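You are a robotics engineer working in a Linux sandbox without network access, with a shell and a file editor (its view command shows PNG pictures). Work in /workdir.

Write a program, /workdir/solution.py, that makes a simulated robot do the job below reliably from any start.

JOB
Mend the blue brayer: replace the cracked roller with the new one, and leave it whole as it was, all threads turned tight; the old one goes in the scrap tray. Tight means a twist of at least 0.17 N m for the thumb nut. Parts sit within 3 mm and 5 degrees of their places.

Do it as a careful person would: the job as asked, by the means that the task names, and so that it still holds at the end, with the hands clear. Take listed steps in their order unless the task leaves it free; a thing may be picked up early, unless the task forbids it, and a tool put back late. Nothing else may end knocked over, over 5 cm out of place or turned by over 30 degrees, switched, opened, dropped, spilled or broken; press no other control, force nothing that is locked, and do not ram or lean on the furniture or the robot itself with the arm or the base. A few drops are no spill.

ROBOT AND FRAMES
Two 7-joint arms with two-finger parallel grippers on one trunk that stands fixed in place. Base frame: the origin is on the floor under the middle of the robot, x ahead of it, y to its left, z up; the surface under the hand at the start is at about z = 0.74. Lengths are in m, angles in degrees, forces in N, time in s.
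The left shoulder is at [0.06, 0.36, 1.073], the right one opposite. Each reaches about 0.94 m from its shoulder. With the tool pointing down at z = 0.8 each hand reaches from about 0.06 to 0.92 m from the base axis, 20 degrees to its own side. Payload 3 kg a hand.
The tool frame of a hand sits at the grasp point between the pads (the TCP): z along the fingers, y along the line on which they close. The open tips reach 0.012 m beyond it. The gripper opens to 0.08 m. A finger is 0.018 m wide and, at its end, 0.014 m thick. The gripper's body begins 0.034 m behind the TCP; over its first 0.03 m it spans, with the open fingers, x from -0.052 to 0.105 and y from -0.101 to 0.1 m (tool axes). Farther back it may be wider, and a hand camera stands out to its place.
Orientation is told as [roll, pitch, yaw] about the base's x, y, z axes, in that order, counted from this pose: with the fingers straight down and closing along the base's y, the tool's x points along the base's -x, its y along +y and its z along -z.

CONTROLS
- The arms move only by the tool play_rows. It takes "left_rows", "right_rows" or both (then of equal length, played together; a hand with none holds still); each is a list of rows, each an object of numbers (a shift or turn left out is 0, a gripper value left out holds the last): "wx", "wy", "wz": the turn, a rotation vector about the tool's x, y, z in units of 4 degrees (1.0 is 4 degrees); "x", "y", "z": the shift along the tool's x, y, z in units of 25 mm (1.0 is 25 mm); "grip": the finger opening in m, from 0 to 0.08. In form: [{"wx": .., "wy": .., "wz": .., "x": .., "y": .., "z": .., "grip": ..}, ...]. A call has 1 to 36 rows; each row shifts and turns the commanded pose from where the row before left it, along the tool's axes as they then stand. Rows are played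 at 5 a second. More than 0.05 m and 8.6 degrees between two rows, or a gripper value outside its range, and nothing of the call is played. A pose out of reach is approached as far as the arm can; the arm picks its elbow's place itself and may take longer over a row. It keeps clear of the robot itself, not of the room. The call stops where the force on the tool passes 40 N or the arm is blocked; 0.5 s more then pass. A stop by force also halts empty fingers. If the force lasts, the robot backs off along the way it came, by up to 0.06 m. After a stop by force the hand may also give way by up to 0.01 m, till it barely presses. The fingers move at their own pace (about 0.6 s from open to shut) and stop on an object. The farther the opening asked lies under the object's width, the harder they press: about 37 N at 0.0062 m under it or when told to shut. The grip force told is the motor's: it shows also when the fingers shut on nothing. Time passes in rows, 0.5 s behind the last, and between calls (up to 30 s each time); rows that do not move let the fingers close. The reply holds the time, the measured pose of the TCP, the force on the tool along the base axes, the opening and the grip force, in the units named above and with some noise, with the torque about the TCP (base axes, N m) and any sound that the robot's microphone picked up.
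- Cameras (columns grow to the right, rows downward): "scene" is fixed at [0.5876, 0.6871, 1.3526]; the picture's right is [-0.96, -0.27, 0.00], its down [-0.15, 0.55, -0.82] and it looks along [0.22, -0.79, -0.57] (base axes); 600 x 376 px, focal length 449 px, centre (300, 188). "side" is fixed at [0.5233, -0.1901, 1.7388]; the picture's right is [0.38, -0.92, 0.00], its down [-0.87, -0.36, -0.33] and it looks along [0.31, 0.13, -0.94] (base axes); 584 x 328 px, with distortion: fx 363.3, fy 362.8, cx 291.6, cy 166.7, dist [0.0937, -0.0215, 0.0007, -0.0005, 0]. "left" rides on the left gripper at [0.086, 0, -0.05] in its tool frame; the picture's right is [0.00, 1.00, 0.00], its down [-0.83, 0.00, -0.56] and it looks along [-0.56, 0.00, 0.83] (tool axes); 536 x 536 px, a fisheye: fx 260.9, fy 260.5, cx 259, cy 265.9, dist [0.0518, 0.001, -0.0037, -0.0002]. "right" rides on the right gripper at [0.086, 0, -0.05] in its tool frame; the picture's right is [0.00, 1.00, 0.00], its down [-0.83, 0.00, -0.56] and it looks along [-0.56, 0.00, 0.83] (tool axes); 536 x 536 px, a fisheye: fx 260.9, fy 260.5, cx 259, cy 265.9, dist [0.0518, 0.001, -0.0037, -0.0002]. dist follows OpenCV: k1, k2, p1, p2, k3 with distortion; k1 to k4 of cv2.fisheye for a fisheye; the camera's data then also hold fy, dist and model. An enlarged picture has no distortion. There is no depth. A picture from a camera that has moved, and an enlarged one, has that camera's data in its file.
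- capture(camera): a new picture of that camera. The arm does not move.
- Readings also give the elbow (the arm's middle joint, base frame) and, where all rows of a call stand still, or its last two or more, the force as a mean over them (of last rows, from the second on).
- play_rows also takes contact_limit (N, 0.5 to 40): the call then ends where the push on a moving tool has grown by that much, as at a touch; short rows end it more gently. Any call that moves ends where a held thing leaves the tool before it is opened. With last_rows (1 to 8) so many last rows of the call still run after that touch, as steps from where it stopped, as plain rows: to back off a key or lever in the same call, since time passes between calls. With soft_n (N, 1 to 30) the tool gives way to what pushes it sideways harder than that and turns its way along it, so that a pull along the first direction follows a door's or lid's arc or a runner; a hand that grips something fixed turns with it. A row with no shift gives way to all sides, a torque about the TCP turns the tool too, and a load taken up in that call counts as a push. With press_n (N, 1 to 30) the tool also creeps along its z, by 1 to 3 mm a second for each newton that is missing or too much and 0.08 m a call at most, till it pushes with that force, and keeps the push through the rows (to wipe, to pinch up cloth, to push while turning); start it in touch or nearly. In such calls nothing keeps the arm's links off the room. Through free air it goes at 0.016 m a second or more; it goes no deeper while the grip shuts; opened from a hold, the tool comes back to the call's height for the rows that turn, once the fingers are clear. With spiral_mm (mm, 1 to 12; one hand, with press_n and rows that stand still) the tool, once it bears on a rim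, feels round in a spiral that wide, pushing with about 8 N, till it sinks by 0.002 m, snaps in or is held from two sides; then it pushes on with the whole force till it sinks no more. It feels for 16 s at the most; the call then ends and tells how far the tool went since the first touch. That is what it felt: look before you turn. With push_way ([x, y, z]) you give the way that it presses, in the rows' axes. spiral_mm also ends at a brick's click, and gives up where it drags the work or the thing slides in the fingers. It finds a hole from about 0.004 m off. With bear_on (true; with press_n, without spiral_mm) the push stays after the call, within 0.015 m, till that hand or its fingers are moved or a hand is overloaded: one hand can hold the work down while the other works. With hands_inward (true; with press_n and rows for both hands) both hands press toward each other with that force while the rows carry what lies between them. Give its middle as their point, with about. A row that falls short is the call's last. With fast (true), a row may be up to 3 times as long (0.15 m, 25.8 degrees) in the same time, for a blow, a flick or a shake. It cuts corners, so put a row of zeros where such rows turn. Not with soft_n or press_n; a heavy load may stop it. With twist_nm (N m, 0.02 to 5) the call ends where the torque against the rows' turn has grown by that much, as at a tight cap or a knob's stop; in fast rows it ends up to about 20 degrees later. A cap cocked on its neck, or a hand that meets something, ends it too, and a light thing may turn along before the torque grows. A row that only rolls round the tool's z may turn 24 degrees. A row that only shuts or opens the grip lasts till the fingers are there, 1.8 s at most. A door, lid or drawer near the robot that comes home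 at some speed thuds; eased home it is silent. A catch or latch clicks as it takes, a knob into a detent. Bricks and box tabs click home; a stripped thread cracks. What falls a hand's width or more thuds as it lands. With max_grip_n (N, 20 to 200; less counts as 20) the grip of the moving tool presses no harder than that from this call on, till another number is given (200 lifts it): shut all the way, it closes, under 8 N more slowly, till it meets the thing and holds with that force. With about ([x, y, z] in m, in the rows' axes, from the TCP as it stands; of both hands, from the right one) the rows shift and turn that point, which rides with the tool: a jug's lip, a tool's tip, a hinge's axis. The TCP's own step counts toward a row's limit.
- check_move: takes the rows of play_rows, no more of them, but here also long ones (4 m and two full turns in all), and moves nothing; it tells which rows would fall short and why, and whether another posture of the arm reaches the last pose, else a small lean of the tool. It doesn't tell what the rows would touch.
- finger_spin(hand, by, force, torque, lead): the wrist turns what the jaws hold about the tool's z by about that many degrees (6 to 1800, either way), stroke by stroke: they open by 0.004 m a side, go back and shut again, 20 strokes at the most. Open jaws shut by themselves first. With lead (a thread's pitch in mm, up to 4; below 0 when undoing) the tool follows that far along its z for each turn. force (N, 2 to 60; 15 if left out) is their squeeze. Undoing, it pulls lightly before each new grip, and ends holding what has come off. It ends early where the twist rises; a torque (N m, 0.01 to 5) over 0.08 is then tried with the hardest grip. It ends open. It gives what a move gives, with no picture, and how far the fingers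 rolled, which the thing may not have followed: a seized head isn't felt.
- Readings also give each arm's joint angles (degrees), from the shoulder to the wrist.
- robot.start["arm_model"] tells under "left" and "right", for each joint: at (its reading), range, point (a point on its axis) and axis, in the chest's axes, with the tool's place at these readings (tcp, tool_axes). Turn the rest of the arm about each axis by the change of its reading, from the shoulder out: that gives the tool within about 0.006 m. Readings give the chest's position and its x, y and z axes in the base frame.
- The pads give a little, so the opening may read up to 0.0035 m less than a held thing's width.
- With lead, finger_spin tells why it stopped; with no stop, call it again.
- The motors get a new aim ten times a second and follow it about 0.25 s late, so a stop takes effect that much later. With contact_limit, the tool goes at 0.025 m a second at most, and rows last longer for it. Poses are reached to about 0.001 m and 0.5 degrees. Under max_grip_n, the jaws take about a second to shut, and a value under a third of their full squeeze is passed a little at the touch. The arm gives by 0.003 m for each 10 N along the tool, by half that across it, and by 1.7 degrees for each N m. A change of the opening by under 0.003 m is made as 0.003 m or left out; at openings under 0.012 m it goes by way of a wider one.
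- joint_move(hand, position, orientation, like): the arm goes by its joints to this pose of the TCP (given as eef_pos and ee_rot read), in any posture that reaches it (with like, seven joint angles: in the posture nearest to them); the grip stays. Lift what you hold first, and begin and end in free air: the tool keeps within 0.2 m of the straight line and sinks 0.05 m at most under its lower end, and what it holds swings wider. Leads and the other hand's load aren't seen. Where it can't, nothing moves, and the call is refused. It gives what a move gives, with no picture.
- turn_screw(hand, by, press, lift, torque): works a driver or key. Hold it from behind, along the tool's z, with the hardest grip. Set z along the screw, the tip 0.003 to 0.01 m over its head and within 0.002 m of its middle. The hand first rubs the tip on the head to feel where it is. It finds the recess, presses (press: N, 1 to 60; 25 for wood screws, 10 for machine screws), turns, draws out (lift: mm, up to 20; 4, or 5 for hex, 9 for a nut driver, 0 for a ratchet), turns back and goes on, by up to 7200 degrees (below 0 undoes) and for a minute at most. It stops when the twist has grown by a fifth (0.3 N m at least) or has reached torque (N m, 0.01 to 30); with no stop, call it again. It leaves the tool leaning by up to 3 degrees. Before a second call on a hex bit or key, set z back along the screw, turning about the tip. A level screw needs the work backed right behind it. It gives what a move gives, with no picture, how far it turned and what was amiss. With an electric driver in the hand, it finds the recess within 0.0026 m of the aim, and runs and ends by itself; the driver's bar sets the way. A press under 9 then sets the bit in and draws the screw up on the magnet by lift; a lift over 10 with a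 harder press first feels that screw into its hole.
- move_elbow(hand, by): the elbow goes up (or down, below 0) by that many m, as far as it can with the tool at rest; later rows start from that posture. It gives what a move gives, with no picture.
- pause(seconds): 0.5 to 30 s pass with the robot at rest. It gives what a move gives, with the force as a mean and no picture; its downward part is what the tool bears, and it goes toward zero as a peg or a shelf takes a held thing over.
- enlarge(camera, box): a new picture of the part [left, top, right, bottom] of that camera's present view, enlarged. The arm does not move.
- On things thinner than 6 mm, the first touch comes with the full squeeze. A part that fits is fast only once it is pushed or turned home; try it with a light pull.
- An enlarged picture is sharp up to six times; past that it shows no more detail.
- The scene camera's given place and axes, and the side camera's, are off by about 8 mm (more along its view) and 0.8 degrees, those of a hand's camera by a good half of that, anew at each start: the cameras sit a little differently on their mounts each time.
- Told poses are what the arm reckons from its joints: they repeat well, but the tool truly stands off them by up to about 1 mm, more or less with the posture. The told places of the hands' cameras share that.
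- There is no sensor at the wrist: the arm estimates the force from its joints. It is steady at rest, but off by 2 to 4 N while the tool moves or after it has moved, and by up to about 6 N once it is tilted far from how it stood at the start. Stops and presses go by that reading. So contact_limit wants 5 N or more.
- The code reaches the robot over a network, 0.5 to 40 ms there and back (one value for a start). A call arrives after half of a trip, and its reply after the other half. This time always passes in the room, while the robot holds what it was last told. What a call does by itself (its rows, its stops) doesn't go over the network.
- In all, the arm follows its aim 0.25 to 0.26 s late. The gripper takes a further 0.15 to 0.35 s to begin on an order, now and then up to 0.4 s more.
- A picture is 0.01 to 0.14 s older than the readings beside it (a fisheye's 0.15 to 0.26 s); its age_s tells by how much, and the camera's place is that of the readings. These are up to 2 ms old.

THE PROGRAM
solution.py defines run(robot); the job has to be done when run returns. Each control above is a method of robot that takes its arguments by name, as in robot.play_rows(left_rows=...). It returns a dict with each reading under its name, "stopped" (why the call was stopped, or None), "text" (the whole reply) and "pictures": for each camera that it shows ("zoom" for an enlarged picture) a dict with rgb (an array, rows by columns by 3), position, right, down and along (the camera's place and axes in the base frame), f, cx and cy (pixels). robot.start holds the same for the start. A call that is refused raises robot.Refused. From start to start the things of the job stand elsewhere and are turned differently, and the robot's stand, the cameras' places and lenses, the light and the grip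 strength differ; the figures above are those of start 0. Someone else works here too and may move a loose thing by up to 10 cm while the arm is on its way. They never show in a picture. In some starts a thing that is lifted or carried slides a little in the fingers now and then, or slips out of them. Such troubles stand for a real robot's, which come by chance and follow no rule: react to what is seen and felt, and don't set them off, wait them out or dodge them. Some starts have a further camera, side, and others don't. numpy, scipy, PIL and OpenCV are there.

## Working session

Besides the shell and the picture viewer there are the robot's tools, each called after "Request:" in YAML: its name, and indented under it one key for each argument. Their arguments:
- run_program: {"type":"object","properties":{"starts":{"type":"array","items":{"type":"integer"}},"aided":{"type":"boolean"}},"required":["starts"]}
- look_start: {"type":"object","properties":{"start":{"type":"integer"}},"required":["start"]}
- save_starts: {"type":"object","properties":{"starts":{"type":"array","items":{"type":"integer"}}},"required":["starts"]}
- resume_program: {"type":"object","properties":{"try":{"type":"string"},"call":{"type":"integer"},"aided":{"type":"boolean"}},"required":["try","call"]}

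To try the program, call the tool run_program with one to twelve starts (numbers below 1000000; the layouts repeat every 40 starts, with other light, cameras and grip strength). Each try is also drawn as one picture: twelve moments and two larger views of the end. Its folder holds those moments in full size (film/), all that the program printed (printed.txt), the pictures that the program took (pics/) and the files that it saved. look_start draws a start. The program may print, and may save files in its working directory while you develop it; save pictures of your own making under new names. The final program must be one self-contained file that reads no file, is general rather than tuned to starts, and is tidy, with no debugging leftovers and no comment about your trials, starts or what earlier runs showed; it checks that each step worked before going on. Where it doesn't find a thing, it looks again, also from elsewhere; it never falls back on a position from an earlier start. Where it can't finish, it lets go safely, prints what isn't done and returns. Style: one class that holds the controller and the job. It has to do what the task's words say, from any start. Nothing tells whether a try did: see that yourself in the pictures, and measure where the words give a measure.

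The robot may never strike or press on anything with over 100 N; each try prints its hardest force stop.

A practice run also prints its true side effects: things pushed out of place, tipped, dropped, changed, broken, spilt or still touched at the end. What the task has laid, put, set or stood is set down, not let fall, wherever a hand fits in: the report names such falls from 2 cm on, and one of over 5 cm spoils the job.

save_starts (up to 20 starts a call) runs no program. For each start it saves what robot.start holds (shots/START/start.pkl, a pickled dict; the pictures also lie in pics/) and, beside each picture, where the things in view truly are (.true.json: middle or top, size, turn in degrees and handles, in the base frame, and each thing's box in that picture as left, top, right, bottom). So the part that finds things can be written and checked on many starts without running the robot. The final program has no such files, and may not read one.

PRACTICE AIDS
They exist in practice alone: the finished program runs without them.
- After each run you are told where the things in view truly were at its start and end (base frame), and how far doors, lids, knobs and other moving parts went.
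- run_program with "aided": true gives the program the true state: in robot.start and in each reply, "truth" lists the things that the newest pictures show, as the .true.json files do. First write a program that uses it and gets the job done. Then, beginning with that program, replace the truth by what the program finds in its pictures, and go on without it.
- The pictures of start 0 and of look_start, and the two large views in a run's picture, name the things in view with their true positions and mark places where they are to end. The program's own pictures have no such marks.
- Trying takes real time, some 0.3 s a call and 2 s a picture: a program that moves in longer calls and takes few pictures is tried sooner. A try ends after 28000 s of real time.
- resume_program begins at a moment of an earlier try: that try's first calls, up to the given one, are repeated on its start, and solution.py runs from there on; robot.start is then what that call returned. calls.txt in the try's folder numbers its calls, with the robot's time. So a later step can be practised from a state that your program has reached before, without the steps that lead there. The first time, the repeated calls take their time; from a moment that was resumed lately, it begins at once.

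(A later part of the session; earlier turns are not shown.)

```bash
cd /workdir/src; wc -l *.py mk.sh | tail -50; cat mk.sh; cat main.py
```

```text
   135 parts.py
   107 plan.py
    17 t1.py
    27 t10.py
    17 t11.py
    24 t12.py
    23 t13.py
    16 t14.py
     8 t15.py
    15 t16.py
     8 t17.py
    14 t18.py
    11 t19.py
    58 t2.py
    22 t20.py
    12 t21.py
    10 t22.py
    12 t23.py
    10 t24.py
    21 t25.py
     7 t26.py
    19 t27.py
    26 t28.py
    26 t29.py
    25 t3.py
    15 t30.py
    13 t31.py
    13 t32.py
    40 t33.py
    24 t34.py
    14 t35.py
    15 t4.py
     8 t5.py
    22 t6.py
    19 t7.py
    12 t8.py
    29 t9.py
    16 vw.py
    62 x17.py
    25 x18.py
    45 x19.py
    21 x20.py
    14 x21.py
    24 x22.py
    14 x23.py
    11 x24.py
    21 xarm.py
    66 xctl.py
     9 mk.sh
  3049 total
#!/bin/bash
# mk.sh [UPTO] [state.pkl]  -> debug build ; mk.sh final -> final build
cd /workdir/src
if [ "$1" = final ]; then python3 build.py geo.py fit.py find.py parts.py plan.py main.py; exit; fi
python3 build.py geo.py fit.py find.py parts.py plan.py main.py debug.py
echo "UPTO=${1:-None}" >> ../solution.py
if [ -n "$2" ]; then echo "RESUME='$(base64 -w0 $2)'" >> ../solution.py; python3 -c "
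import pickle;print('resume at call',pickle.load(open('$2','rb'))[1]['n'])"; fi
python3 -c "import sys;sys.path.insert(0,'/workdir');import solution"
from find import *
from parts import *
from plan import *


class Mender:
    """Drives both arms through the job and keeps track of where everything is."""

    def __init__(self, robot):
        self.robot, self.readings = robot, dict(robot.start)
        self.lens, self.eye = {}, {}
        self.correction = {hand: np.eye(4) for hand in SIDE}        # how each hand's camera truly sits on its mount
        self.table = {"front": 0.45, "right": -0.6}
        self.board, self.tray, self.cradle = fixtures()
        self.brayer, self.keeper = brayer(), keeper()
        self.old, self.new = roller("cracked roller", 0.2), roller("new roller", 0.55)
        self.nuts = [nut("near thumb nut", -0.05, 5), nut("far thumb nut", 0.05, 55)]
        self.parts = [self.old, self.new, self.keeper, *self.nuts]
        self.things = [self.board, self.tray, self.brayer, *self.parts, self.cradle]
        for part in (self.old, self.keeper, *self.nuts):
            self.mount(part, True)
        self.load = self.carrier = self.grasp = None                # what is carried, by which hand, its place in it
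        self.steadied = False                                       # the left hand holds the brayer's handle
        self.home = self.bench = None                               # where the brayer was found, where it is mended
        self.sides = itertools.cycle((40, -30, 100))                # the hand's turn for each further look at a place

    # ------------------------------------------------------------ readings and motion

    def call(self, control, **arguments):
        reply = getattr(self.robot, control)(**arguments)
        self.readings.update(reply)
        if self.load:
            self.load.place = self.tool(self.carrier) @ self.grasp
        return reply

    def tool(self, hand):
        turned = Rotation.from_euler("xyz", self.readings[hand + "_ee_rot"], degrees=True)
        return pose(self.readings[hand + "_eef_pos"], turned.as_matrix() @ DOWN)

    def gap(self, hand):
        return self.readings[hand + "_finger_gap"]

    def play(self, hand, rows, **options):
        """Plays the rows and tells why they were stopped, if they were. A steadying hand gets rows that stand still."""
        for first in range(0, len(rows), 36):
            some = rows[first:first + 36]
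            still = {"left_rows": [{}] * len(some)} if self.steadied else {}
            reply = self.call("play_rows", **{**still, hand + "_rows": some}, **options)
            if reply["stopped"] or "out of reach" in reply["text"]:
                return reply["stopped"] or "out of reach"
        return None

    def glide(self, hand, goals, step, **options):
        """Goes in straight lines through the goals."""
        path = [self.tool(hand)]
        for goal in goals:
            path += line(hand, path[-1], goal, step)
        return self.play(hand, [row(a, b) for a, b in zip(path, path[1:])], **options)

    def steer(self, hand, goal):
        """Makes a short move as exactly as the arm can."""
        for _ in range(3):
            shift, angle = apart(self.tool(hand), goal)
            if (shift < 0.0004 and angle < 0.3) or self.glide(hand, [goal], 0.008):
                break

    def ease(self, hand, goal):
        """Goes slowly to the goal or till something bears; tells how far short it ended."""
        for _ in range(2):
            stopped = self.glide(hand, [goal], 0.004, contact_limit=9)
            short = apart(self.tool(hand), goal)[0]
            if not stopped or short < 0.0025 or self.slipped():
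                break
        return short

    def set_jaws(self, hand, opening):
        if abs(self.gap(hand) - opening) > 0.0025:
            self.play(hand, [{"grip": opening}])

    def route(self, hand, goal):
        """Tool poses that lead to the goal, no higher than is needed to clear what lies on the way."""
        others = self.obstacles(self.load) + hand_bodies(self.tool(OTHER[hand]), self.gap(OTHER[hand]))
        path = [self.tool(hand)] + line(hand, self.tool(hand), goal, 0.015 if self.load else 0.04)
        if self.load:
            path[1:-1] = [raised(tool, min(path[0][2, 3], goal[2, 3]) - tool[2, 3]) for tool in path[1:-1]]
        levels = []
        for tool in path:
            for lift in np.arange(0, 0.25, 0.004):
                bodies = hand_bodies(raised(tool, lift), self.gap(hand))
                if self.load:
                    bodies.append((self.load.bulk, raised(tool, lift) @ self.grasp))
                if lowest(bodies) > 0.009 and least_gap(bodies, others) > (0.007 if self.load else 0.012):
                    break
            else:
                raise RuntimeError(f"the {hand} hand finds no free way")
            levels.append(tool[2, 3] + lift)
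        path = [raised(tool, level - tool[2, 3]) for tool, level in zip(path, maximum_filter1d(levels, 3))]
        return [*path, goal]

    def follow(self, hand, goal):
        """Moves one hand through free air. False if its load slips out."""
        for _ in range(3):
            if apart(self.tool(hand), goal)[0] < 0.004 and apart(self.tool(hand), goal)[1] < 2:
                return True
            stopped = self.glide(hand, self.route(hand, goal), 0.016 if self.load else 0.048)
            if self.slipped():
                return False
            if stopped:
                self.glide(hand, [raised(self.tool(hand), 0.02)], 0.01)
        if apart(self.tool(hand), goal)[0] > 0.004:
            raise RuntimeError(f"the {hand} hand is held up on its way")
        return True

    def swivel(self, hand):
        return abs(self.readings[hand + "_joint angles"][2])

    def rest(self, hand):
        """Takes a hand out of the way and sets its elbow upright, which strays as the arm moves about."""
        self.follow(hand, REST[hand])
        if self.swivel(hand) > 15:
            self.call("joint_move", hand=hand, position=REST[hand][:3, 3].tolist(), orientation=[0, 0, 0], like=POSTURE)

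    def travel(self, hand, goal):
        """Moves one hand with the other out of the way. False if its load slips out."""
        if not self.load and not self.steadied:
            self.rest(OTHER[hand])
        if not self.load and self.swivel(hand) > 50:
            self.rest(hand)
        return self.follow(hand, goal)

    def slipped(self):
        return bool(self.load) and self.gap(self.carrier) < self.load.width - 0.005

    def free_hands(self):
        return [self.carrier] if self.load else ["right"] if self.steadied else ["right", "left"]

    def nearest_hand(self, point):
        return min(self.free_hands(), key=lambda hand: math.dist(SHOULDER[hand], point))

    # ------------------------------------------------------------ seeing

    def as_view(self, hand, picture):
        camera = pose(picture["position"], np.c_[picture["right"], picture["down"], picture["along"]])
        fingers = [(HAND_SOLIDS + jaws(round(1000 * self.gap(h))).solids, self.tool(h)) for h in SIDE]
        return SimpleNamespace(lens=picture, rgb=picture["rgb"], image=edge_image(picture["rgb"]),
                               camera=camera @ self.correction[hand], fingers=fingers, screens=fingers)

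    def capture(self, hand):
        self.call("pause", seconds=0.5)
        view = self.as_view(hand, self.call("capture", camera=hand)["pictures"][hand])
        self.lens[hand] = view.lens
        self.eye[hand] = inverse(self.tool(hand)) @ view.camera
        return view

    def look(self, hand, points):
        """Enlarged pictures of these points: several, where they spread too wide for one."""
        self.call("pause", seconds=0.5)
        size = self.lens[hand]["rgb"].shape[0] - 1
        pixels = project(self.lens[hand], carry(inverse(self.tool(hand) @ self.eye[hand]), points))
        groups, views = [np.clip(pixels, 0, size)], []
        while groups:
            group = groups.pop()
            middle, spread = (group.min(0) + group.max(0)) / 2, np.ptp(group, axis=0)
            if spread.max() > 240:
                beyond = group[:, spread.argmax()] > middle[spread.argmax()]
                groups += [group[beyond], group[~beyond]]
                continue
            half = max(spread.max() / 2 + 25, 50)
            middle = np.clip(middle, half, size - half)
            corners = [int(v) for v in (*(middle - half), *(middle + half))]
            views.append(self.as_view(hand, self.call("enlarge", camera=hand, box=corners)["pictures"]["zoom"]))
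        return views

    def screen(self, views, item):
        """Notes in the views what may hide the item."""
        for view in views:
            view.screens = view.fingers + [(body.solids, at) for body, at in self.obstacles(item)]

    def match(self, views, item, slack, pivot=None):
        """Corrects the item's place from the views; tells whether they show it."""
        self.screen(views, item)
        place, share = fit(views, item.part, item.place, slack, pivot)
        if share < 0.62:
            place, share = max((place, share), fit(views, item.part, item.place, 2.5 * np.array(slack), pivot),
                               key=lambda result: result[1])
        if share > 0.45:
            item.place = place
        return share > 0.45

    def settled(self, item, place, eye):
        """The place moved along the line of sight till the item rests on something; None if nothing is near enough."""
        ray, others = (place[:3, 3] - eye) / math.dist(place[:3, 3], eye), self.obstacles(item)
        for depth in np.arange(0.016, -0.016, -0.001):
            body = [(item.bulk, pose(depth * ray) @ place)]
            if lowest(body) > -0.0005 and least_gap(body, others) > -0.002:
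                return body[0][1] if min(lowest(body), least_gap(body, others)) < 0.003 else None
        return None

    def best_lie(self, views, item, place):
        """How a fallen part lies near this place, and the share of its outline that the views bear out."""
        self.screen(views, item)
        eye, middle = views[0].camera[:3, 3], item.part.bounds.mid

        def refit(at, slack):
            at = self.settled(item, at, eye)
            if at is None:
                return None, 0.0
            return fit(views, item.part, at, slack, pose(carry(at, middle)) @ turn("z", yaw_of(at @ turn("z", 90)) - 90))

        centre = pose(carry(place, middle)) @ turn("z", yaw_of(place))
        lies = [place] + [centre @ turn("xyz", (roll, pitch, yaw)) @ pose(-middle) for yaw, roll, pitch in item.lies]
        rough = [(*refit(lie, 1.5 * np.array(item.fallen_slack)), 0.04 / (1 + n)) for n, lie in enumerate(lies)]
        rough = sorted(rough, key=lambda r: -r[1] - r[2])[:4]
        fine = [(*refit(at, item.fallen_slack), bonus) for at, share, bonus in rough if share]
        for at, share, _ in sorted(fine, key=lambda r: -r[1] - r[2]):
            if share and self.settled(item, at, eye) is not None:
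                return self.settled(item, at, eye), share
        return None, 0.0

    def observe(self, hand, item):
        views = self.look(hand, carry(item.place, item.part.points))
        if not item.fallen:
            return self.match(views, item, item.slack)
        place, share = self.best_lie(views, item, item.place)
        if share > 0.5:
            item.place = place
        return share > 0.5

    def candidates(self, view, plan, item, level):
        """Scored places where one picture may show the item, lying so high over the table."""
        eye = view.camera[:3, 3]
        lifted = GROUND + (eye - GROUND) * (level + 0.007) / (eye[2] - TABLE)
        clear = minimum_filter(in_picture(view, lifted.reshape(-1, 3)).reshape(plan.seen.shape), 3)
        where = maximum_filter(clear, 15) & (GROUND[..., 0] > self.table["front"]) & (GROUND[..., 0] < 1.08)
        where &= (GROUND[..., 1] > self.table["right"] - 0.1) & (GROUND[..., 1] < 0.55)
        if item.fallen:
            where &= np.linalg.norm(GROUND - eye, axis=-1) < 2 * (eye[2] - TABLE)
        if level:
            tops = [distance(body.solids, carry(inverse(at), GROUND + (0, 0, level))) for body, at in self.obstacles(item)]
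            where &= np.min(tops, axis=0) < 0.025
        step = math.degrees(0.0055 / item.part.bounds.half.max())
        yaws = np.arange(-50, 50, step) if item is self.board else np.arange(0, item.period, step)
        return search(plan, clear, item, where, yaws, level)

    def spot(self, hand, view, plan, item):
        """Searches one picture for the item, and confirms the find in enlarged ones."""
        self.screen([view], item)
        if item.fallen:
            return self.spot_fallen(hand, view, plan, item)
        finds = [(score, *fit([view], item.part, place, 1.5 * np.array(item.slack)))
                 for score, place in self.candidates(view, plan, item, 0) if score > (0.9 if len(item.patches) else 0.2)]
        for _, item.place, share in sorted(finds, key=lambda find: -find[0] - 2 * find[2])[:3]:
            if share > 0.5 if item is self.board else self.observe(hand, item):
                return True
        item.place = None
        return False

    def spot_fallen(self, hand, view, plan, item):
        """Searches one picture for a part that may lie on other things and any way up, first near where it was lost."""
        eye, sights, best = view.camera[:3, 3], [], 0.55
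        finds = [(score - 2 * math.dist(place[:2, 3], item.lost[:2]), place) for level in (0, 0.022, 0.042)
                 for score, place in self.candidates(view, plan, item, level) if score > 0.6]
        for _, place in sorted(finds, key=lambda find: -find[0]):
            sight = on_table(eye, carry(place, item.part.bounds.mid[None]))[0]
            place = self.settled(item, place, eye)
< truncated lines 326-737 >
...closely(item)
                continue
            starts = [way for way in starts if way.hand == ends[0].hand] or starts
            spot = self.free_spot(item, starts[:6], ends[:6])
            if self.take(item, spot.way) and self.lay(spot.place):
                return
        raise RuntimeError(f"the {item.name} would not be set aside")

    def goal_of(self, item):
        """Where an item is to end; None stands for a part's seat in the brayer."""
        return self.scrap_place() if item is self.old else self.home if item is self.brayer else None

    def delivered(self, item):
        goal = self.goal_of(item)
        if goal is None or self.load or item.mounted:
            return goal is None and item.mounted
        if item is self.old:
            return np.all(np.abs(offset(goal, item.place)[:3]) < (0.07, 0.045, 0.008))
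        return np.all(np.array(apart(goal, item.place)) < (0.015, 8))

    def bring(self, item):
        """Takes the item to its goal, by way of a free spot if no one grip suits both ends."""
        for _ in range(2 * TRIES):
            if self.delivered(item):
                return
            goal = self.goal_of(item)
            if goal is None:
                self.steady_brayer()
            elif item.mounted:
                self.bench_brayer()
            ends = self.ways(item, goal, plain_ways(SIDE, item.grips) if self.load else None)
            if not ends:
                raise RuntimeError(f"no hand can put the {item.name} where it belongs")
            starts = self.held_ways(goal) if self.load else self.ways(item, item.place, ends)
            if not starts and not self.ways(item, item.place):
                self.release_brayer()
            if not starts:
                self.set_aside(item, ends)
            elif self.load or self.take(item, starts[0]):
                self.insert() if goal is None else self.scrap() if item is self.old else self.lay(goal)
        raise RuntimeError(f"the {item.name} would not go where it belongs")

    # ------------------------------------------------------------ work on the brayer

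    def sight_seat(self, part, views):
        """Corrects the brayer's place from views of the part's seat."""
        return self.match(views, self.brayer, (1.5, 1.5, 0, 0, 0, 0.5), self.brayer.place @ part.seat)

    def seat_points(self, part):
        around = part.part.bounds.half + (0.012, 0.012, 0)
        return carry(self.brayer.place @ part.seat, part.part.bounds.mid + around * CORNERS)

    def insert(self):
        """Lowers the load into its seat: a roller into its slots, the keeper or a nut onto the studs."""
        part = self.load

        def over(height):
            return raised(self.seat_of(part), height) @ inverse(self.grasp)

        def height():
            return part.place[2, 3] - self.seat_of(part)[2, 3]

        if not self.travel("right", over(part.hovers[0])):
            return self.retrieve()
        for attempt in range(4):
            for hover in part.hovers:
                self.steer("right", over(hover))
                if self.slipped():
                    return self.retrieve()
                self.sight_seat(part, self.regard_load(self.seat_points(part)))
                self.steer("right", over(hover))
            if part.part is not NUT:
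                self.ease("right", over(-0.001))
            if part.part is not ROLLER and height() > part.sunk + 0.005 * (part.part is KEEPER):
                self.call("play_rows", right_rows=[{}] * 2, press_n=5, spiral_mm=3 + attempt / 2)
            if self.slipped():
                return self.retrieve()
            if height() < part.sunk:
                break
            self.glide("right", [raised(self.tool("right"), part.hovers[0] - height())], 0.006)
        else:
            raise RuntimeError(f"the {part.name} does not go into its seat")
        if part.part is NUT:
            return self.screw_down(part)
        self.back_out("right", part.opening)
        self.mount(part, True)
        if not self.seated("right", part):
            part.fallen = True
            self.find(part)

    def seated(self, hand, part):
        """Looks whether a mounted part sits as it should; if not, it counts as loose again."""
        views = self.look(hand, self.seat_points(part))
        self.sight_seat(part, views)
        self.mount(part, False)
        seat = part.place
        if self.match(views, part, (1, 1, 1.5, 1, 1, 1)) and apart(seat, part.place)[0] < 0.003 and apart(seat, part.place)[1] < 4:
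            self.mount(part, True)
        return part.mounted

    def roll_to(self, yaw, step=24):
        """Rows that roll the upright right hand to this yaw in the brayer's axes."""
        return rolls(yaw_of(self.brayer.place) + yaw - lean_and_yaw("right", self.tool("right"))[1], step)

    def open_round(self, part, yaw):
        """Rows that open the right hand, centre it on a nut and roll it to this yaw."""
        tool = self.tool("right")
        centred = upright(raised(self.seat_of(part), NUT_LEVEL)[:3, 3], lean_and_yaw("right", tool)[1])
        path = [tool] + line("right", tool, centred, 0.008)
        return [{"grip": 0.032}, *map(row, path, path[1:]), *self.roll_to(yaw), {}]

    def regrip(self, part, yaw, *more):
        """Grips a nut anew at this yaw, or as near to it as the arm gets. False if the nut is not felt."""
        self.renew_hold(part)
        if self.play("right", [*self.open_round(part, yaw), {"grip": 0}, *more]):
            self.play("right", [{"grip": 0}])
        return abs(self.gap("right") - part.width) < 0.004

    def nut_rise(self, part):
        """How high a nut stands over its seat, as it looks from between the open fingers; None if it is not there."""
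        rise = part.place[2, 3] - self.seat_of(part)[2, 3]
        for yaw in (90, 60, 120):
            self.play("right", self.open_round(part, yaw))
            views = self.look("right", self.seat_points(part))
            self.sight_seat(part, views)
            part.place = raised(self.seat_of(part), rise)
            if self.match(views, part, (0.3, 0.3, 2, 0, 0, 0)):
                return part.place[2, 3] - self.seat_of(part)[2, 3]
        self.back_out("right", 0.032)
        self.find(part)
        return None

    def reach_nut(self, part):
        """Steadies the brayer and brings the open fingers round a nut on its stud."""
        self.mount(part, True)
        self.steady_brayer()
        on_nut = part.seat @ upright((0, 0, NUT_LEVEL), 90)
        for _ in range(TRIES):
            tool = self.approach("right", self.brayer.place @ on_nut, 0.032, self.brayer)
            if tool is not None:
                self.steer("right", backed(tool, HOVER))
                if self.ease("right", tool) < 0.003:
                    return self.mount(part, False)
                self.back_out("right", 0.032)
        raise RuntimeError(f"the fingers do not get round the {part.name}")

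    def renew_hold(self, part):
        """Grips the handle anew once it has crept in the fingers; failing that, both hands begin afresh."""
        hold = self.brayer.place @ HOLD
        if self.gap("left") < HANDLE_WIDTH - 0.0015 or self.tool("left")[2, 3] > hold[2, 3] + 0.0045:
            self.steadied = False
            self.set_jaws("left", 0.05)
            self.steadied = self.close_on("left", hold, HANDLE_WIDTH, 0.05)
        if not self.steadied:
            self.back_out("right", 0.032)
            self.reach_nut(part)

    def turn_up(self, part, strokes):
        for _ in range(strokes):
            if self.regrip(part, part.first_yaw):
                self.play("right", self.roll_to(part.first_yaw + STROKE))

    def unscrew(self, part):
        """Turns a nut off its stud and ends holding it."""
        self.reach_nut(part)
        for strokes in (0, 3, STROKES_TO_FREE - 1, 4, 4, 4, 6):
            self.turn_up(part, strokes)
            rise = self.nut_rise(part)
            if rise is None:
                return
            if not strokes:
                part.tight_rise = rise
            elif rise - part.tight_rise > FREE_RISE - 0.001 and self.lift_off(part):
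                return
        raise RuntimeError(f"the {part.name} does not come off")

    def lift_off(self, part):
        """Lifts a nut a little, and looks whether the brayer stays behind."""
        self.play("right", [{"grip": 0}])
        down = self.tool("right")
        self.load, self.carrier = part, "right"
        self.grasp = inverse(down) @ raised(self.seat_of(part), FREE_RISE)
        if self.ease("right", raised(down, 0.008)) < 0.003 and not self.slipped():
            views = self.look("right", self.seat_points(part))
            self.screen(views, self.brayer)
            seat = self.brayer.place @ part.seat
            flat_share = fit(views, self.brayer.part, self.brayer.place, (1, 1, 0, 0, 0, 0.5), seat)[1]
            if flat_share > fit(views, self.brayer.part, raised(self.brayer.place, 0.007), (1, 1, 1, 1, 1, 0.5), seat)[1]:
                return True
        self.ease("right", down)
        self.load = None
        return False

    def turn_down(self, part, step, twist):
        """Makes up to six strokes; tells whether two in a row met this twist soon after their start."""
        resisted = 0
        for _ in range(6):
            if not self.regrip(part, part.first_yaw + STROKE, *[{"z": 0.028}] * (step > 10)):
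                return False
            start = self.tool("right")
            stopped = self.play("right", self.roll_to(part.first_yaw, step), twist_nm=twist) or ""
            resisted = resisted + 1 if "torque" in stopped and apart(start, self.tool("right"))[1] < STROKE / 2 else 0
            if resisted == 2:
                return True
        return False

    def screw_down(self, part):
        """Turns a nut that sits on its stud's tip till it is tight."""
        self.play("right", [{"z": 0.028}, *self.roll_to(part.first_yaw, 16)])
        self.load = None
        tight, down, twist = False, False, 0.25
        for _ in range(10):
            rise = self.nut_rise(part)
            if rise is None:
                return
            rise -= part.tight_rise
            if tight and rise < 0.0015:
                self.back_out("right", 0.032)
                self.mount(part, True)
                return
            if tight:           # it binds before it is down, so its thread is begun again
                self.turn_up(part, 4)
            if down:            # a weak grip slips on the nut before the twist gets higher
                twist = 0.2
            down = rise < 0.0008
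            tight = self.turn_down(part, 24 if rise > 0.003 else 8, twist)
        raise RuntimeError(f"the {part.name} does not get tight")

    # ------------------------------------------------------------ the job

    def look_round(self):
        self.survey([self.board], lookouts=OUTLOOKS)
        self.find(self.brayer)
        self.calibrate_surely("left")
        self.find(self.tray, ["left", "right"])
        self.calibrate_surely("right")
        self.brayer.slack = LYING
        self.travel("right", OUTLOOKS["right"][0])
        self.survey([self.board], lookouts=OUTLOOKS)
        self.survey([self.new, self.cradle])
        if self.new.place is None:
            self.find(self.new)

    def bench_brayer(self):
        """Brings the brayer, and the loose parts that go into it, to where the work can be done."""
        for _ in range(TRIES):
            self.bench = self.choose_bench()
            for part in self.spare_parts():
                if (least_gap([(part.bulk, part.place)], self.work_space(self.bench)) < 0.005
                        or part.place[1, 3] > self.bench[1, 3] - 0.03 or toppled(part, part.place)
                        or not self.ways(part, part.place, seat_ways(part))):
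                    self.set_aside(part, seat_ways(part))
            if self.bench is self.brayer.place:
                return
            ways = self.ways(self.brayer, self.brayer.place, self.ways(self.brayer, self.bench))
            if ways and self.take(self.brayer, ways[0]):
                self.home = self.home if self.home is not None else self.brayer.place
                self.lay(self.bench)
        raise RuntimeError("the brayer cannot be placed for the work")

    def steady_brayer(self):
        for _ in range(TRIES):
            if self.steadied:
                return
            self.bench_brayer()
            tool = self.approach("left", self.bench @ HOLD, 0.05, self.brayer, self.bench @ HOLD_LOOK)
            self.steadied = tool is not None and self.close_on("left", tool, HANDLE_WIDTH, 0.05)
        raise RuntimeError("the brayer cannot be held for the work")

    def release_brayer(self):
        if self.steadied:
            self.rest("right")
            self.steadied = False
            self.back_out("left", 0.05)

    def open_brayer(self):
        for part in self.nuts:
            self.unscrew(part)
            self.set_aside(part, seat_ways(part))
        self.steady_brayer()
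        self.set_aside(self.keeper, seat_ways(self.keeper))
        self.release_brayer()

    def scrap_old_roller(self):
        self.bring(self.old)

    def close_brayer(self):
        for part in (self.new, self.keeper, *self.nuts):
            self.bring(part)
        self.release_brayer()

    def put_brayer_back(self):
        if self.home is not None:
            self.bring(self.brayer)

    def withdraw(self):
        """Sets down whatever is held, lets go and takes both hands away."""
        if self.load:
            hand, item = self.carrier, self.load
            self.ease(hand, raised(self.tool(hand), -lowest([(item.bulk, item.place)])))
            self.back_out(hand, item.opening)
        elif self.steadied:
            self.back_out("right", max(self.gap("right"), 0.032))
        if self.steadied:
            self.steadied = False
            self.back_out("left", 0.05)
        for hand in ("right", "left"):
            self.follow(hand, REST[hand])

    def run(self):
        steps = [(self.look_round, "find the things"), (self.open_brayer, "take the thumb nuts and the keeper plate off"),
                 (self.scrap_old_roller, "put the cracked roller in the scrap tray"),
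                 (self.close_brayer, "fit the new roller, the keeper plate and the thumb nuts"),
                 (self.put_brayer_back, "put the brayer back")]
        try:
            while steps:
                steps[0][0]()
                steps.pop(0)
            print("The brayer is mended and the cracked roller lies in the scrap tray.")
        except (RuntimeError, self.robot.Refused) as trouble:
            print(f"Stopped: {trouble}. Not done: {'; '.join(name for _, name in steps)}.")
        try:
            self.withdraw()
        except (RuntimeError, self.robot.Refused) as trouble:
            print(f"The hands are not fully withdrawn: {trouble}.")


def run(robot):
    Mender(robot).run()
```

```bash
cd /workdir/src; sed -n 276,500p main.py
```

```text
        top = minimum_filter(plan.seen & (plan.light > -0.55), 3)
        ahead = np.abs(GROUND[0, :, 1] - plan.camera[1, 3]) < 0.15
        self.table["front"] = np.median(GROUND[top[:, ahead].argmax(0), 0, 0])
        beside = np.abs(GROUND[:, 0, 0] - self.table["front"] - 0.15) < 0.1
        self.table["right"] = np.median(GROUND[0, top[beside].argmax(1), 1])

    def scan(self, hand, items, measuring=False):
        """Searches what the hand's camera shows for the items."""
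        view = self.capture(hand)
        plan = plan_view(view)
        if measuring:
            self.measure_table(plan)
        found = [item for item in items if self.spot(hand, view, plan, item)]
        for item in found[:-1]:         # what was found later may hide a part of these
            self.observe(hand, item)

    def survey(self, items, hands=None, lookouts=LOOKOUTS):
        """Looks for the items from one lookout after another till all are found."""
        for item in items:
            item.place = None
        for index in range(len(lookouts["right"])):
            for hand in hands or self.free_hands():
                missing = [item for item in items if item.place is None]
                lookout = lookouts[hand][index]
                if missing and self.hand_room(hand, lookout, 0.08) > 0.03:
                    self.travel(hand, lookout)
                    self.scan(hand, missing, measuring=lookout is LOOKOUTS["right"][0])

    def find(self, item, hands=None):
        """Looks for the item from all lookouts; a part that is not found upright on the table counts as fallen."""
        if item.place is not None:
            item.lost = item.place[:3, 3]
        if not item.fallen:
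            self.survey([item], hands)
            item.fallen = item.place is None and bool(item.lies)
        if item.fallen:
            self.find_fallen(item)
        if item.place is None:
            raise RuntimeError(f"the {item.name} is nowhere to be seen")

    def find_fallen(self, item):
        """Looks round where the part was lost, each time from another side first, and then from all lookouts."""
        self.release_brayer()
        item.place, hand = None, self.nearest_hand(item.lost)
        self.set_jaws(hand, 0.08)
        for turned in itertools.islice(self.sides, 2):
            if self.go_over(hand, np.r_[item.lost[:2], TABLE + 0.04], turned):
                self.scan(hand, [item])
            if item.place is not None:
                return
        self.survey([item])

    def confirm(self, hand, item):
        """Looks whether the item is where it should be; if not, it is found anew."""
        if self.observe(hand, item):
            return True
        self.find(item)
        return False

    def go_over(self, hand, point, turned):
        """Takes the hand as near as it gets to a pose over the point, turned so far from its wrist's middle."""
        above = point + (0, 0, 0.11)
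        for back in np.arange(0, 0.4, 0.01):
            tool = upright(above + back * (SHOULDER[hand] - above), middle_yaw(hand, above) + turned)
            if reaches(hand, tool) and self.hand_room(hand, tool, self.gap(hand)) > 0.02:
                return self.travel(hand, tool)
        return False

    def look_closely(self, item):
        """Measures an item's place anew from close by."""
        hand = self.nearest_hand(item.place[:3, 3])
        if self.go_over(hand, item.place[:3, 3], next(self.sides)):
            self.confirm(hand, item)

    def calibrate(self, hand):
        """Finds how the hand's camera sits on its mount, by looking at the brayer from three sides."""
        item, sides = self.brayer, []
        item.place = flat(*item.place[:2, 3], yaw_of(item.place))
        for turned in (-80, 0, 80):
            if self.go_over(hand, carry(item.place, (0, -0.02, 0)), turned):
                if hand not in self.lens:
                    self.capture(hand)
                sides.append(self.look(hand, carry(item.place, item.part.points)))
                self.screen(sides[-1], item)
        for slack in ((7, 7, 5, 1, 1, 3), (2, 2, 2, 0.7, 0.7, 1)):
            seen = [(views, *fit(views, item.part, item.place, slack)) for views in sides]
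            seen = [(views, place) for views, place, share in seen if share > 0.45]
            if len(seen) < 2:
                return False
            place, correction = agree(seen, item.part, item.place, self.correction[hand])
            for view in (view for views in sides for view in views):
                view.camera = view.camera @ correction
            item.place, self.correction[hand] = place, self.correction[hand] @ correction
            self.eye[hand] = self.eye[hand] @ correction
        return len(seen) == len(sides)

    def calibrate_surely(self, hand):
        for _ in range(3):
            if self.calibrate(hand):
                return
            self.find(self.brayer)
        raise RuntimeError(f"the {hand} camera does not show the brayer clearly")

    # ------------------------------------------------------------ planning

    def mount(self, part, mounted):
        """Counts a part as one with the brayer, or as a thing of its own."""
        part.mounted = mounted
        part.place = None if mounted else self.brayer.place @ part.seat
        solids = FRAME + [solid for p in self.parts if p.mounted for solid in shifted(p.part.solids, p.seat)]
        self.brayer.part, self.brayer.bulk = shape(solids), shape(solids + HANDLE, pitch=0.006)
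        self.brayer.grips = WHOLE_GRIPS if all(p.mounted for p in self.nuts) else OPENED_GRIPS

    def obstacles(self, *ignored):
        return [(item.bulk, item.place) for item in self.things
                if item.place is not None and all(item is not other for other in ignored)]

    def hand_room(self, hand, tool, opening, *ignored):
        """The room that a hand has in this pose. The other hand counts where it will stay."""
        bodies = hand_bodies(tool, opening)
        if lowest(bodies) < 0.002 or self.steadied and not arms_apart({"left": self.tool("left"), "right": tool}, -0.016):
            return 0
        other = hand_bodies(self.tool("left"), self.gap("left")) if self.steadied else []
        return least_gap(bodies, self.obstacles(*ignored) + other)

    def table_room(self, item, place):
        """How far the item would lie from the table's edges."""
        return (carry(place, item.bulk.points)[:, :2] - (self.table["front"], self.table["right"])).min()

    def ways(self, item, place, among=None, opening=None):
        """The hands and grips that suit the item at this place (None: in its seat), each with its best tool pose.

        among narrows the choice to the hands and grips of other ways, whose costs then add. The cheapest comes first.
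        """
        among = plain_ways(self.free_hands(), item.grips) if among is None else among
        spins, ignored, opening = item.spins, [item], item.opening if opening is None else opening
        if place is None:
            place, spins, ignored = self.seat_of(item), [np.eye(4)], [item, self.brayer]
            among = [way for way in among if any(way.grip is g for g in item.grips[:item.seat_grips])]
        found = []
        for way in among:
            tools = [place @ spin @ way.grip for spin in spins]
            choices = [way._replace(cost=way.cost + awkwardness(way.hand, tool), tool=tool) for tool in tools]
            best = way._replace(cost=np.inf)
            for choice in sorted(choices, key=by_cost):
                stops = (choice.tool, backed(choice.tool, HOVER))
                if choice.cost < best.cost and all(reaches(way.hand, stop) for stop in stops):
                    room = min(gap_between(HAND, choice.tool, item.bulk, place),
                               *(self.hand_room(way.hand, stop, opening, *ignored) for stop in stops))
                    if room > item.room:
                        best = min(best, choice._replace(cost=choice.cost + 60 * max(0.012 - room, 0)), key=by_cost)
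            if best.cost < np.inf:
                found.append(best)
        return sorted(found, key=by_cost)

    def seat_of(self, part):
        return self.brayer.place @ part.seat @ part.seat_spin

    def scrap_place(self):
        return self.tray.place @ raised(self.old.rest, 0.004)

    def work_poses(self, bench):
        """The hands' poses, with their openings, that mending takes when the brayer stands at this place."""
        poses = [("left", bench @ HOLD, 0.05)]
        poses += [("right", bench @ p.seat @ p.seat_spin @ p.grips[0], p.opening) for p in (self.old, self.keeper)]
        return poses + [("right", bench @ part.seat @ upright((0, 0, NUT_LEVEL), part.first_yaw + turned), 0.032)
                        for part in self.nuts for turned in (0, STROKE / 2, STROKE)]

    def work_space(self, bench):
        return [(self.brayer.bulk, bench)] + [body for _, tool, opening in self.work_poses(bench)
                                              for body in hand_bodies(tool, opening)]

    def good_bench(self, bench, *ignored, spare=0.0):
        """Whether both arms can do their work with the brayer at this place."""
        others = self.obstacles(self.brayer, *ignored) + [(self.old.bulk, self.scrap_place())]
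        poses = self.work_poses(bench)
        return (abs(yaw_of(bench)) < 36 and self.table_room(self.brayer, bench) > 0.008 + spare
                and all(reaches(hand, tool, 0.006 + spare) for hand, tool, _ in poses) and reaches("left", bench @ HOLD_LOOK, spare)
                and all(arms_apart({"left": poses[0][1], "right": tool}, spare) for _, tool, _ in poses[1:])
                and least_gap(self.work_space(bench), others) > 0.004 + 1.5 * spare)

    def spare_parts(self):
        return [part for part in self.parts if not part.mounted and part is not self.old]

    def choose_bench(self):
        """The nearest good place for the brayer, if need be one that loose parts have to leave."""
        here = self.brayer.place
        if self.good_bench(here, spare=0.002 if self.bench is None else -0.001):
            return here
        benches = [flat(x, y, yaw) for x in np.arange(self.table["front"] + 0.08, 0.8, 0.01)
                   for y in np.arange(-0.26, 0.16, 0.01) for yaw in range(-25, 26, 5)]
        benches.sort(key=lambda bench: math.dist(here[:2, 3], bench[:2, 3]) + abs(yaw_of(bench)) / 2000)
        starts, loose = self.ways(self.brayer, here), self.spare_parts()
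        for ignored, spare in (([], 0.006), (loose, 0.006), (loose, 0.002), (loose, 0)):
            for bench in benches:
                if self.good_bench(bench, *ignored, spare=spare) and (ignored or self.ways(self.brayer, bench, starts)):
                    return bench
        raise RuntimeError("there is no room to mend the brayer")

    def free_spot(self, item, starts, ends):
        """A place on the table where one of the ways in starts can lay the item and one in ends can fetch it.

        It is near, roomy, easily reached and, for a part that goes into the brayer, if possible to the right of that.
        The way that lays the item is given with it.
        """
        here = (item.place if item.place is not None else self.seat_of(item))[:2, 3]
        shoulders = [SHOULDER[hand][:2] for hand in (starts[0].hand, ends[0].hand)]
        busy = [] if item is self.old or item is self.brayer else self.work_space(self.bench)
        spots = [(0.3 * math.dist(here, (x, y)) + sum(2 * max(math.dist(s, (x, y)) - 0.7, 0) for s in shoulders)
                  + (5 if busy and y > self.bench[1, 3] - 0.05 else 0), x, y)
                 for x in np.arange(self.table["front"] + 0.03, 0.9, 0.02)
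                 for y in np.arange(self.table["right"] + 0.03, 0.25, 0.02)]
        others, options = self.obstacles(item), []
        for (cost, x, y), yaw in itertools.product(sorted(spots), range(0, min(item.period, 180), 30)):
            if options and (cost > min(options, key=by_cost).cost - 0.1 or len(options) > 50):
                break
            place = flat(x, y, yaw) @ item.rest
            body = [(item.bulk, place)]
            room = min(self.table_room(item, place) - 0.005, least_gap(body, others), least_gap(body, busy))
            laid = self.ways(item, place, starts) if room > 0.007 else []
            fetched = self.ways(item, place, ends) if laid else []
            if fetched:
                way = next(way for way in starts if way.hand == laid[0].hand and way.grip is laid[0].grip)
                cost += laid[0].cost + fetched[0].cost + 10 * (0.04 - room) + 100 * max(0.013 - room, 0)
                options.append(SimpleNamespace(cost=cost, place=place, way=way))
```

```bash
cd /workdir/src; sed -n 500,692p main.py
```

```text
                options.append(SimpleNamespace(cost=cost, place=place, way=way))
        if not options:
            raise RuntimeError(f"there is no room to lay the {item.name} down")
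        return min(options, key=by_cost)

    # ------------------------------------------------------------ handling

    def close_on(self, hand, tool, width, opening):
        """Goes in from the last look and grips; backs out again if what it meets is not what was seen."""
        self.steer(hand, backed(tool, HOVER))
        if self.ease(hand, tool) < 0.003:
            self.play(hand, [{"grip": 0}])
            if abs(self.gap(hand) - width) < 0.004:
                return True
        self.back_out(hand, opening)
        return False

    def back_out(self, hand, opening):
        self.load = None
        self.set_jaws(hand, opening)
        self.glide(hand, [backed(self.tool(hand), HOVER)], 0.012)

    def approach(self, hand, tool, opening, item, lookout=None):
        """Goes near a grip for a last look, and gives the corrected grip; None if that is to be planned again."""
        before = item.place
        self.set_jaws(hand, opening)
        self.travel(hand, backed(tool, HOVER) if lookout is None else lookout)
        if not self.confirm(hand, item):
            return None
        if self.cradle.place is not None and gap_between(item.bulk, item.place, CRADLE, self.cradle.place) < 0.02:
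            self.observe(hand, self.cradle)
        shift, angle = apart(before, item.place)
        tool = item.place @ inverse(before) @ tool
        fits = reaches(hand, tool, -0.005) and self.hand_room(hand, tool, opening, item) > 0.001
        return tool if fits and shift < 0.012 and angle < 8 else None

    def take(self, item, way):
        """Grips the item. False if that is to be planned again."""
        tool = self.approach(way.hand, way.tool, item.opening, self.brayer if item.mounted else item)
        if tool is None:
            return False
        if not self.close_on(way.hand, tool, item.width, item.opening):
            item.room += 0.001
            return False
        if item.mounted:
            self.mount(item, False)
        self.load, self.carrier, self.grasp, item.fallen = item, way.hand, inverse(way.grip), False
        return True

    def regard_load(self, *more):
        """Measures how the load sits in the fingers. The pictures, which also show the further points, are given back."""
        hand, item = self.carrier, self.load
        views = self.look(hand, np.concatenate([carry(item.place, item.part.points), *more]))
        if self.match(views, item, (2, 1, 2, 1, 4, 1), self.tool(hand)):
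            self.grasp = inverse(self.tool(hand)) @ item.place
        return views

    def retrieve(self):
        """Finds what has slipped out of the fingers."""
        hand, item = self.carrier, self.load
        self.back_out(hand, item.opening)
        item.fallen = bool(item.lies)
        self.find(item)
        return False

    def held_ways(self, place):
        """The way, if there is one, in which the load can be laid at this place as it is held."""
        return self.ways(self.load, place, [Way(self.carrier, inverse(self.grasp), 0)])

    def lay(self, place):
        """Sets the load down at this place, lets go and looks where it lies. False if it slips out before."""
        hand, item, ways = self.carrier, self.load, self.held_ways(place)
        if not ways:
            return False
        aim = ways[0].tool @ self.grasp
        if not self.travel(hand, raised(ways[0].tool, 0.012)):
            return self.retrieve()
        self.regard_load()
        if self.hand_room(hand, aim @ inverse(self.grasp), item.width, item) <= 0:     # it has turned in the fingers
            aim = ways[0].tool @ self.grasp
            aim = raised(aim, lowest([(item.bulk, place)]) - lowest([(item.bulk, aim)]))
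        self.steer(hand, raised(aim, 0.01) @ inverse(self.grasp))
        self.ease(hand, raised(aim, -0.0015) @ inverse(self.grasp))
        self.back_out(hand, item.opening)
        item.place, item.fallen = place, toppled(item, place)
        self.confirm(hand, item)
        return True

    def scrap(self):
        """Lays the load in the tray, after a last look at that."""
        if not self.travel(self.carrier, raised(self.held_ways(self.scrap_place())[0].tool, HOVER)):
            return self.retrieve()
        return self.confirm(self.carrier, self.tray) and self.lay(self.scrap_place())

    def shift_room(self, item, way, opening, shift):
        """The least room that an item and the hand on it have while they slide and turn (x, y, yaw) on the table."""
        room = 0.04
        for part in (1, 0.5, 0.75, 0.25):
            motion = sliding(way.tool, part * np.array(shift))
            if room > 0 and reaches(way.hand, motion @ way.tool):
                room = min(room, least_gap([(item.bulk, raised(motion @ item.place, 0.004))], self.obstacles(item)),
                           self.hand_room(way.hand, motion @ way.tool, opening, item),
                           self.table_room(item, motion @ item.place) - 0.01)
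            else:
                return 0
        return room

    def shift_plans(self, item, grips, opening, shifts):
        """Those of the shifts that one of the grips can make; the cheapest bring the item to where it can be gripped."""
        plans = []
        for way in self.ways(item, item.place, plain_ways(self.free_hands(), grips), opening):
            for shift in map(np.array, shifts):
                room, place = self.shift_room(item, way, opening, shift), sliding(way.tool, shift) @ item.place
                after = self.ways(item, place) if room > 0.002 else []
                gain = math.dist(SHOULDER[way.hand], item.place[:3, 3]) - math.dist(SHOULDER[way.hand], place[:3, 3])
                if after or room > 0.002 and gain > 0.01:
                    cost = after[0].cost + 3 * math.hypot(*shift[:2]) + abs(shift[2]) / 300 if after else 10 - 20 * gain
                    plans.append(SimpleNamespace(cost=cost + 60 * max(0.008 - room, 0), way=way, opening=opening, shift=shift))
        return plans

    def roll(self, item, hand, tool, shift):
        """Rolls a roller under the shut fingertips, which go twice as far as it does."""
        start, end = (backed(sliding(tool, times * shift) @ tool, 0.008) for times in (-0.5, 1.5))
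        path = [start] + line(hand, start, end, 0.003)
        self.glide(hand, [backed(start, HOVER - 0.008), start], 0.012)
        self.call("play_rows", **{hand + "_rows": [{}] * 8 + list(map(row, path, path[1:]))}, press_n=6)
        item.place = sliding(tool, shift) @ item.place
        self.back_out(hand, 0)

    def drag(self, item, hand, tool, shift):
        """Draws a roller along the table by its axle's end."""
        if self.close_on(hand, tool, 0.006, AXLE_OPENING):
            self.ease(hand, sliding(tool, shift) @ tool)
            item.place = self.tool(hand) @ inverse(tool) @ item.place
            self.back_out(hand, AXLE_OPENING)

    def shift_roller(self, item):
        """Moves a roller that lies too far off for a proper grip, or too near to something. False if it cannot."""
        across = [(*(length * item.place[:2, 1]), 0) for length in (0.018, -0.018, 0.027, -0.027)]
        nearer = list(itertools.product(np.arange(-0.08, 0.001, 0.02), np.arange(-0.06, 0.061, 0.02), range(-45, 46, 15)))
        plans = self.shift_plans(item, ON_ROLLER, 0, across)
        if all(plan.cost > 5 for plan in plans):
            plans += self.shift_plans(item, AXLE_GRIPS, AXLE_OPENING, nearer)
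        plan = min(plans, key=by_cost, default=None)
        tool = plan and self.approach(plan.way.hand, plan.way.tool, plan.opening, item)
        if tool is not None:
            (self.drag if plan.opening else self.roll)(item, plan.way.hand, tool, plan.shift)
            self.confirm(plan.way.hand, item)
        return plan is not None

    def tip_up(self, item):
        """Turns a nut toward upright by as much as the hand can lean. False if no grip suits it as it lies."""
        for grasp, tilt in TIPPINGS:
            for way in self.ways(item, item.place, plain_ways(self.free_hands(), [grasp])):
                upright_ways = plain_ways([way.hand], item.grips)
                spot = self.free_spot(item, upright_ways, upright_ways).place
                places = [spot @ turn("z", yaw) @ turn("y", tilt) for yaw in range(0, 360, 30)]
                places = [raised(place, -lowest([(item.bulk, place)])) for place in places]
                laid = [(end.cost, place) for place in places for end in self.ways(item, place, [way])]
                if laid:
                    if self.take(item, way):
                        self.lay(min(laid, key=operator.itemgetter(0))[1])
                    return True
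        return False

    def set_aside(self, item, ends):
        """Lays the item on a free spot from which one of the given ways can fetch it."""
        for _ in range(2 * TRIES):
            if self.load:
                if self.lay(self.free_spot(item, [Way(self.carrier, inverse(self.grasp), 0)], ends).place):
                    return
                continue
            if toppled(item, item.place) and self.tip_up(item):
                continue
            starts = self.ways(item, item.place)
            if not starts:
                if not (item.part is ROLLER and self.shift_roller(item)):
                    self.look_closely(item)
                continue
            starts = [way for way in starts if way.hand == ends[0].hand] or starts
            spot = self.free_spot(item, starts[:6], ends[:6])
            if self.take(item, spot.way) and self.lay(spot.place):
                return
        raise RuntimeError(f"the {item.name} would not be set aside")

    def goal_of(self, item):
        """Where an item is to end; None stands for a part's seat in the brayer."""
        return self.scrap_place() if item is self.old else self.home if item is self.brayer else None

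    def delivered(self, item):
        goal = self.goal_of(item)
        if goal is None or self.load or item.mounted:
            return goal is None and item.mounted
```

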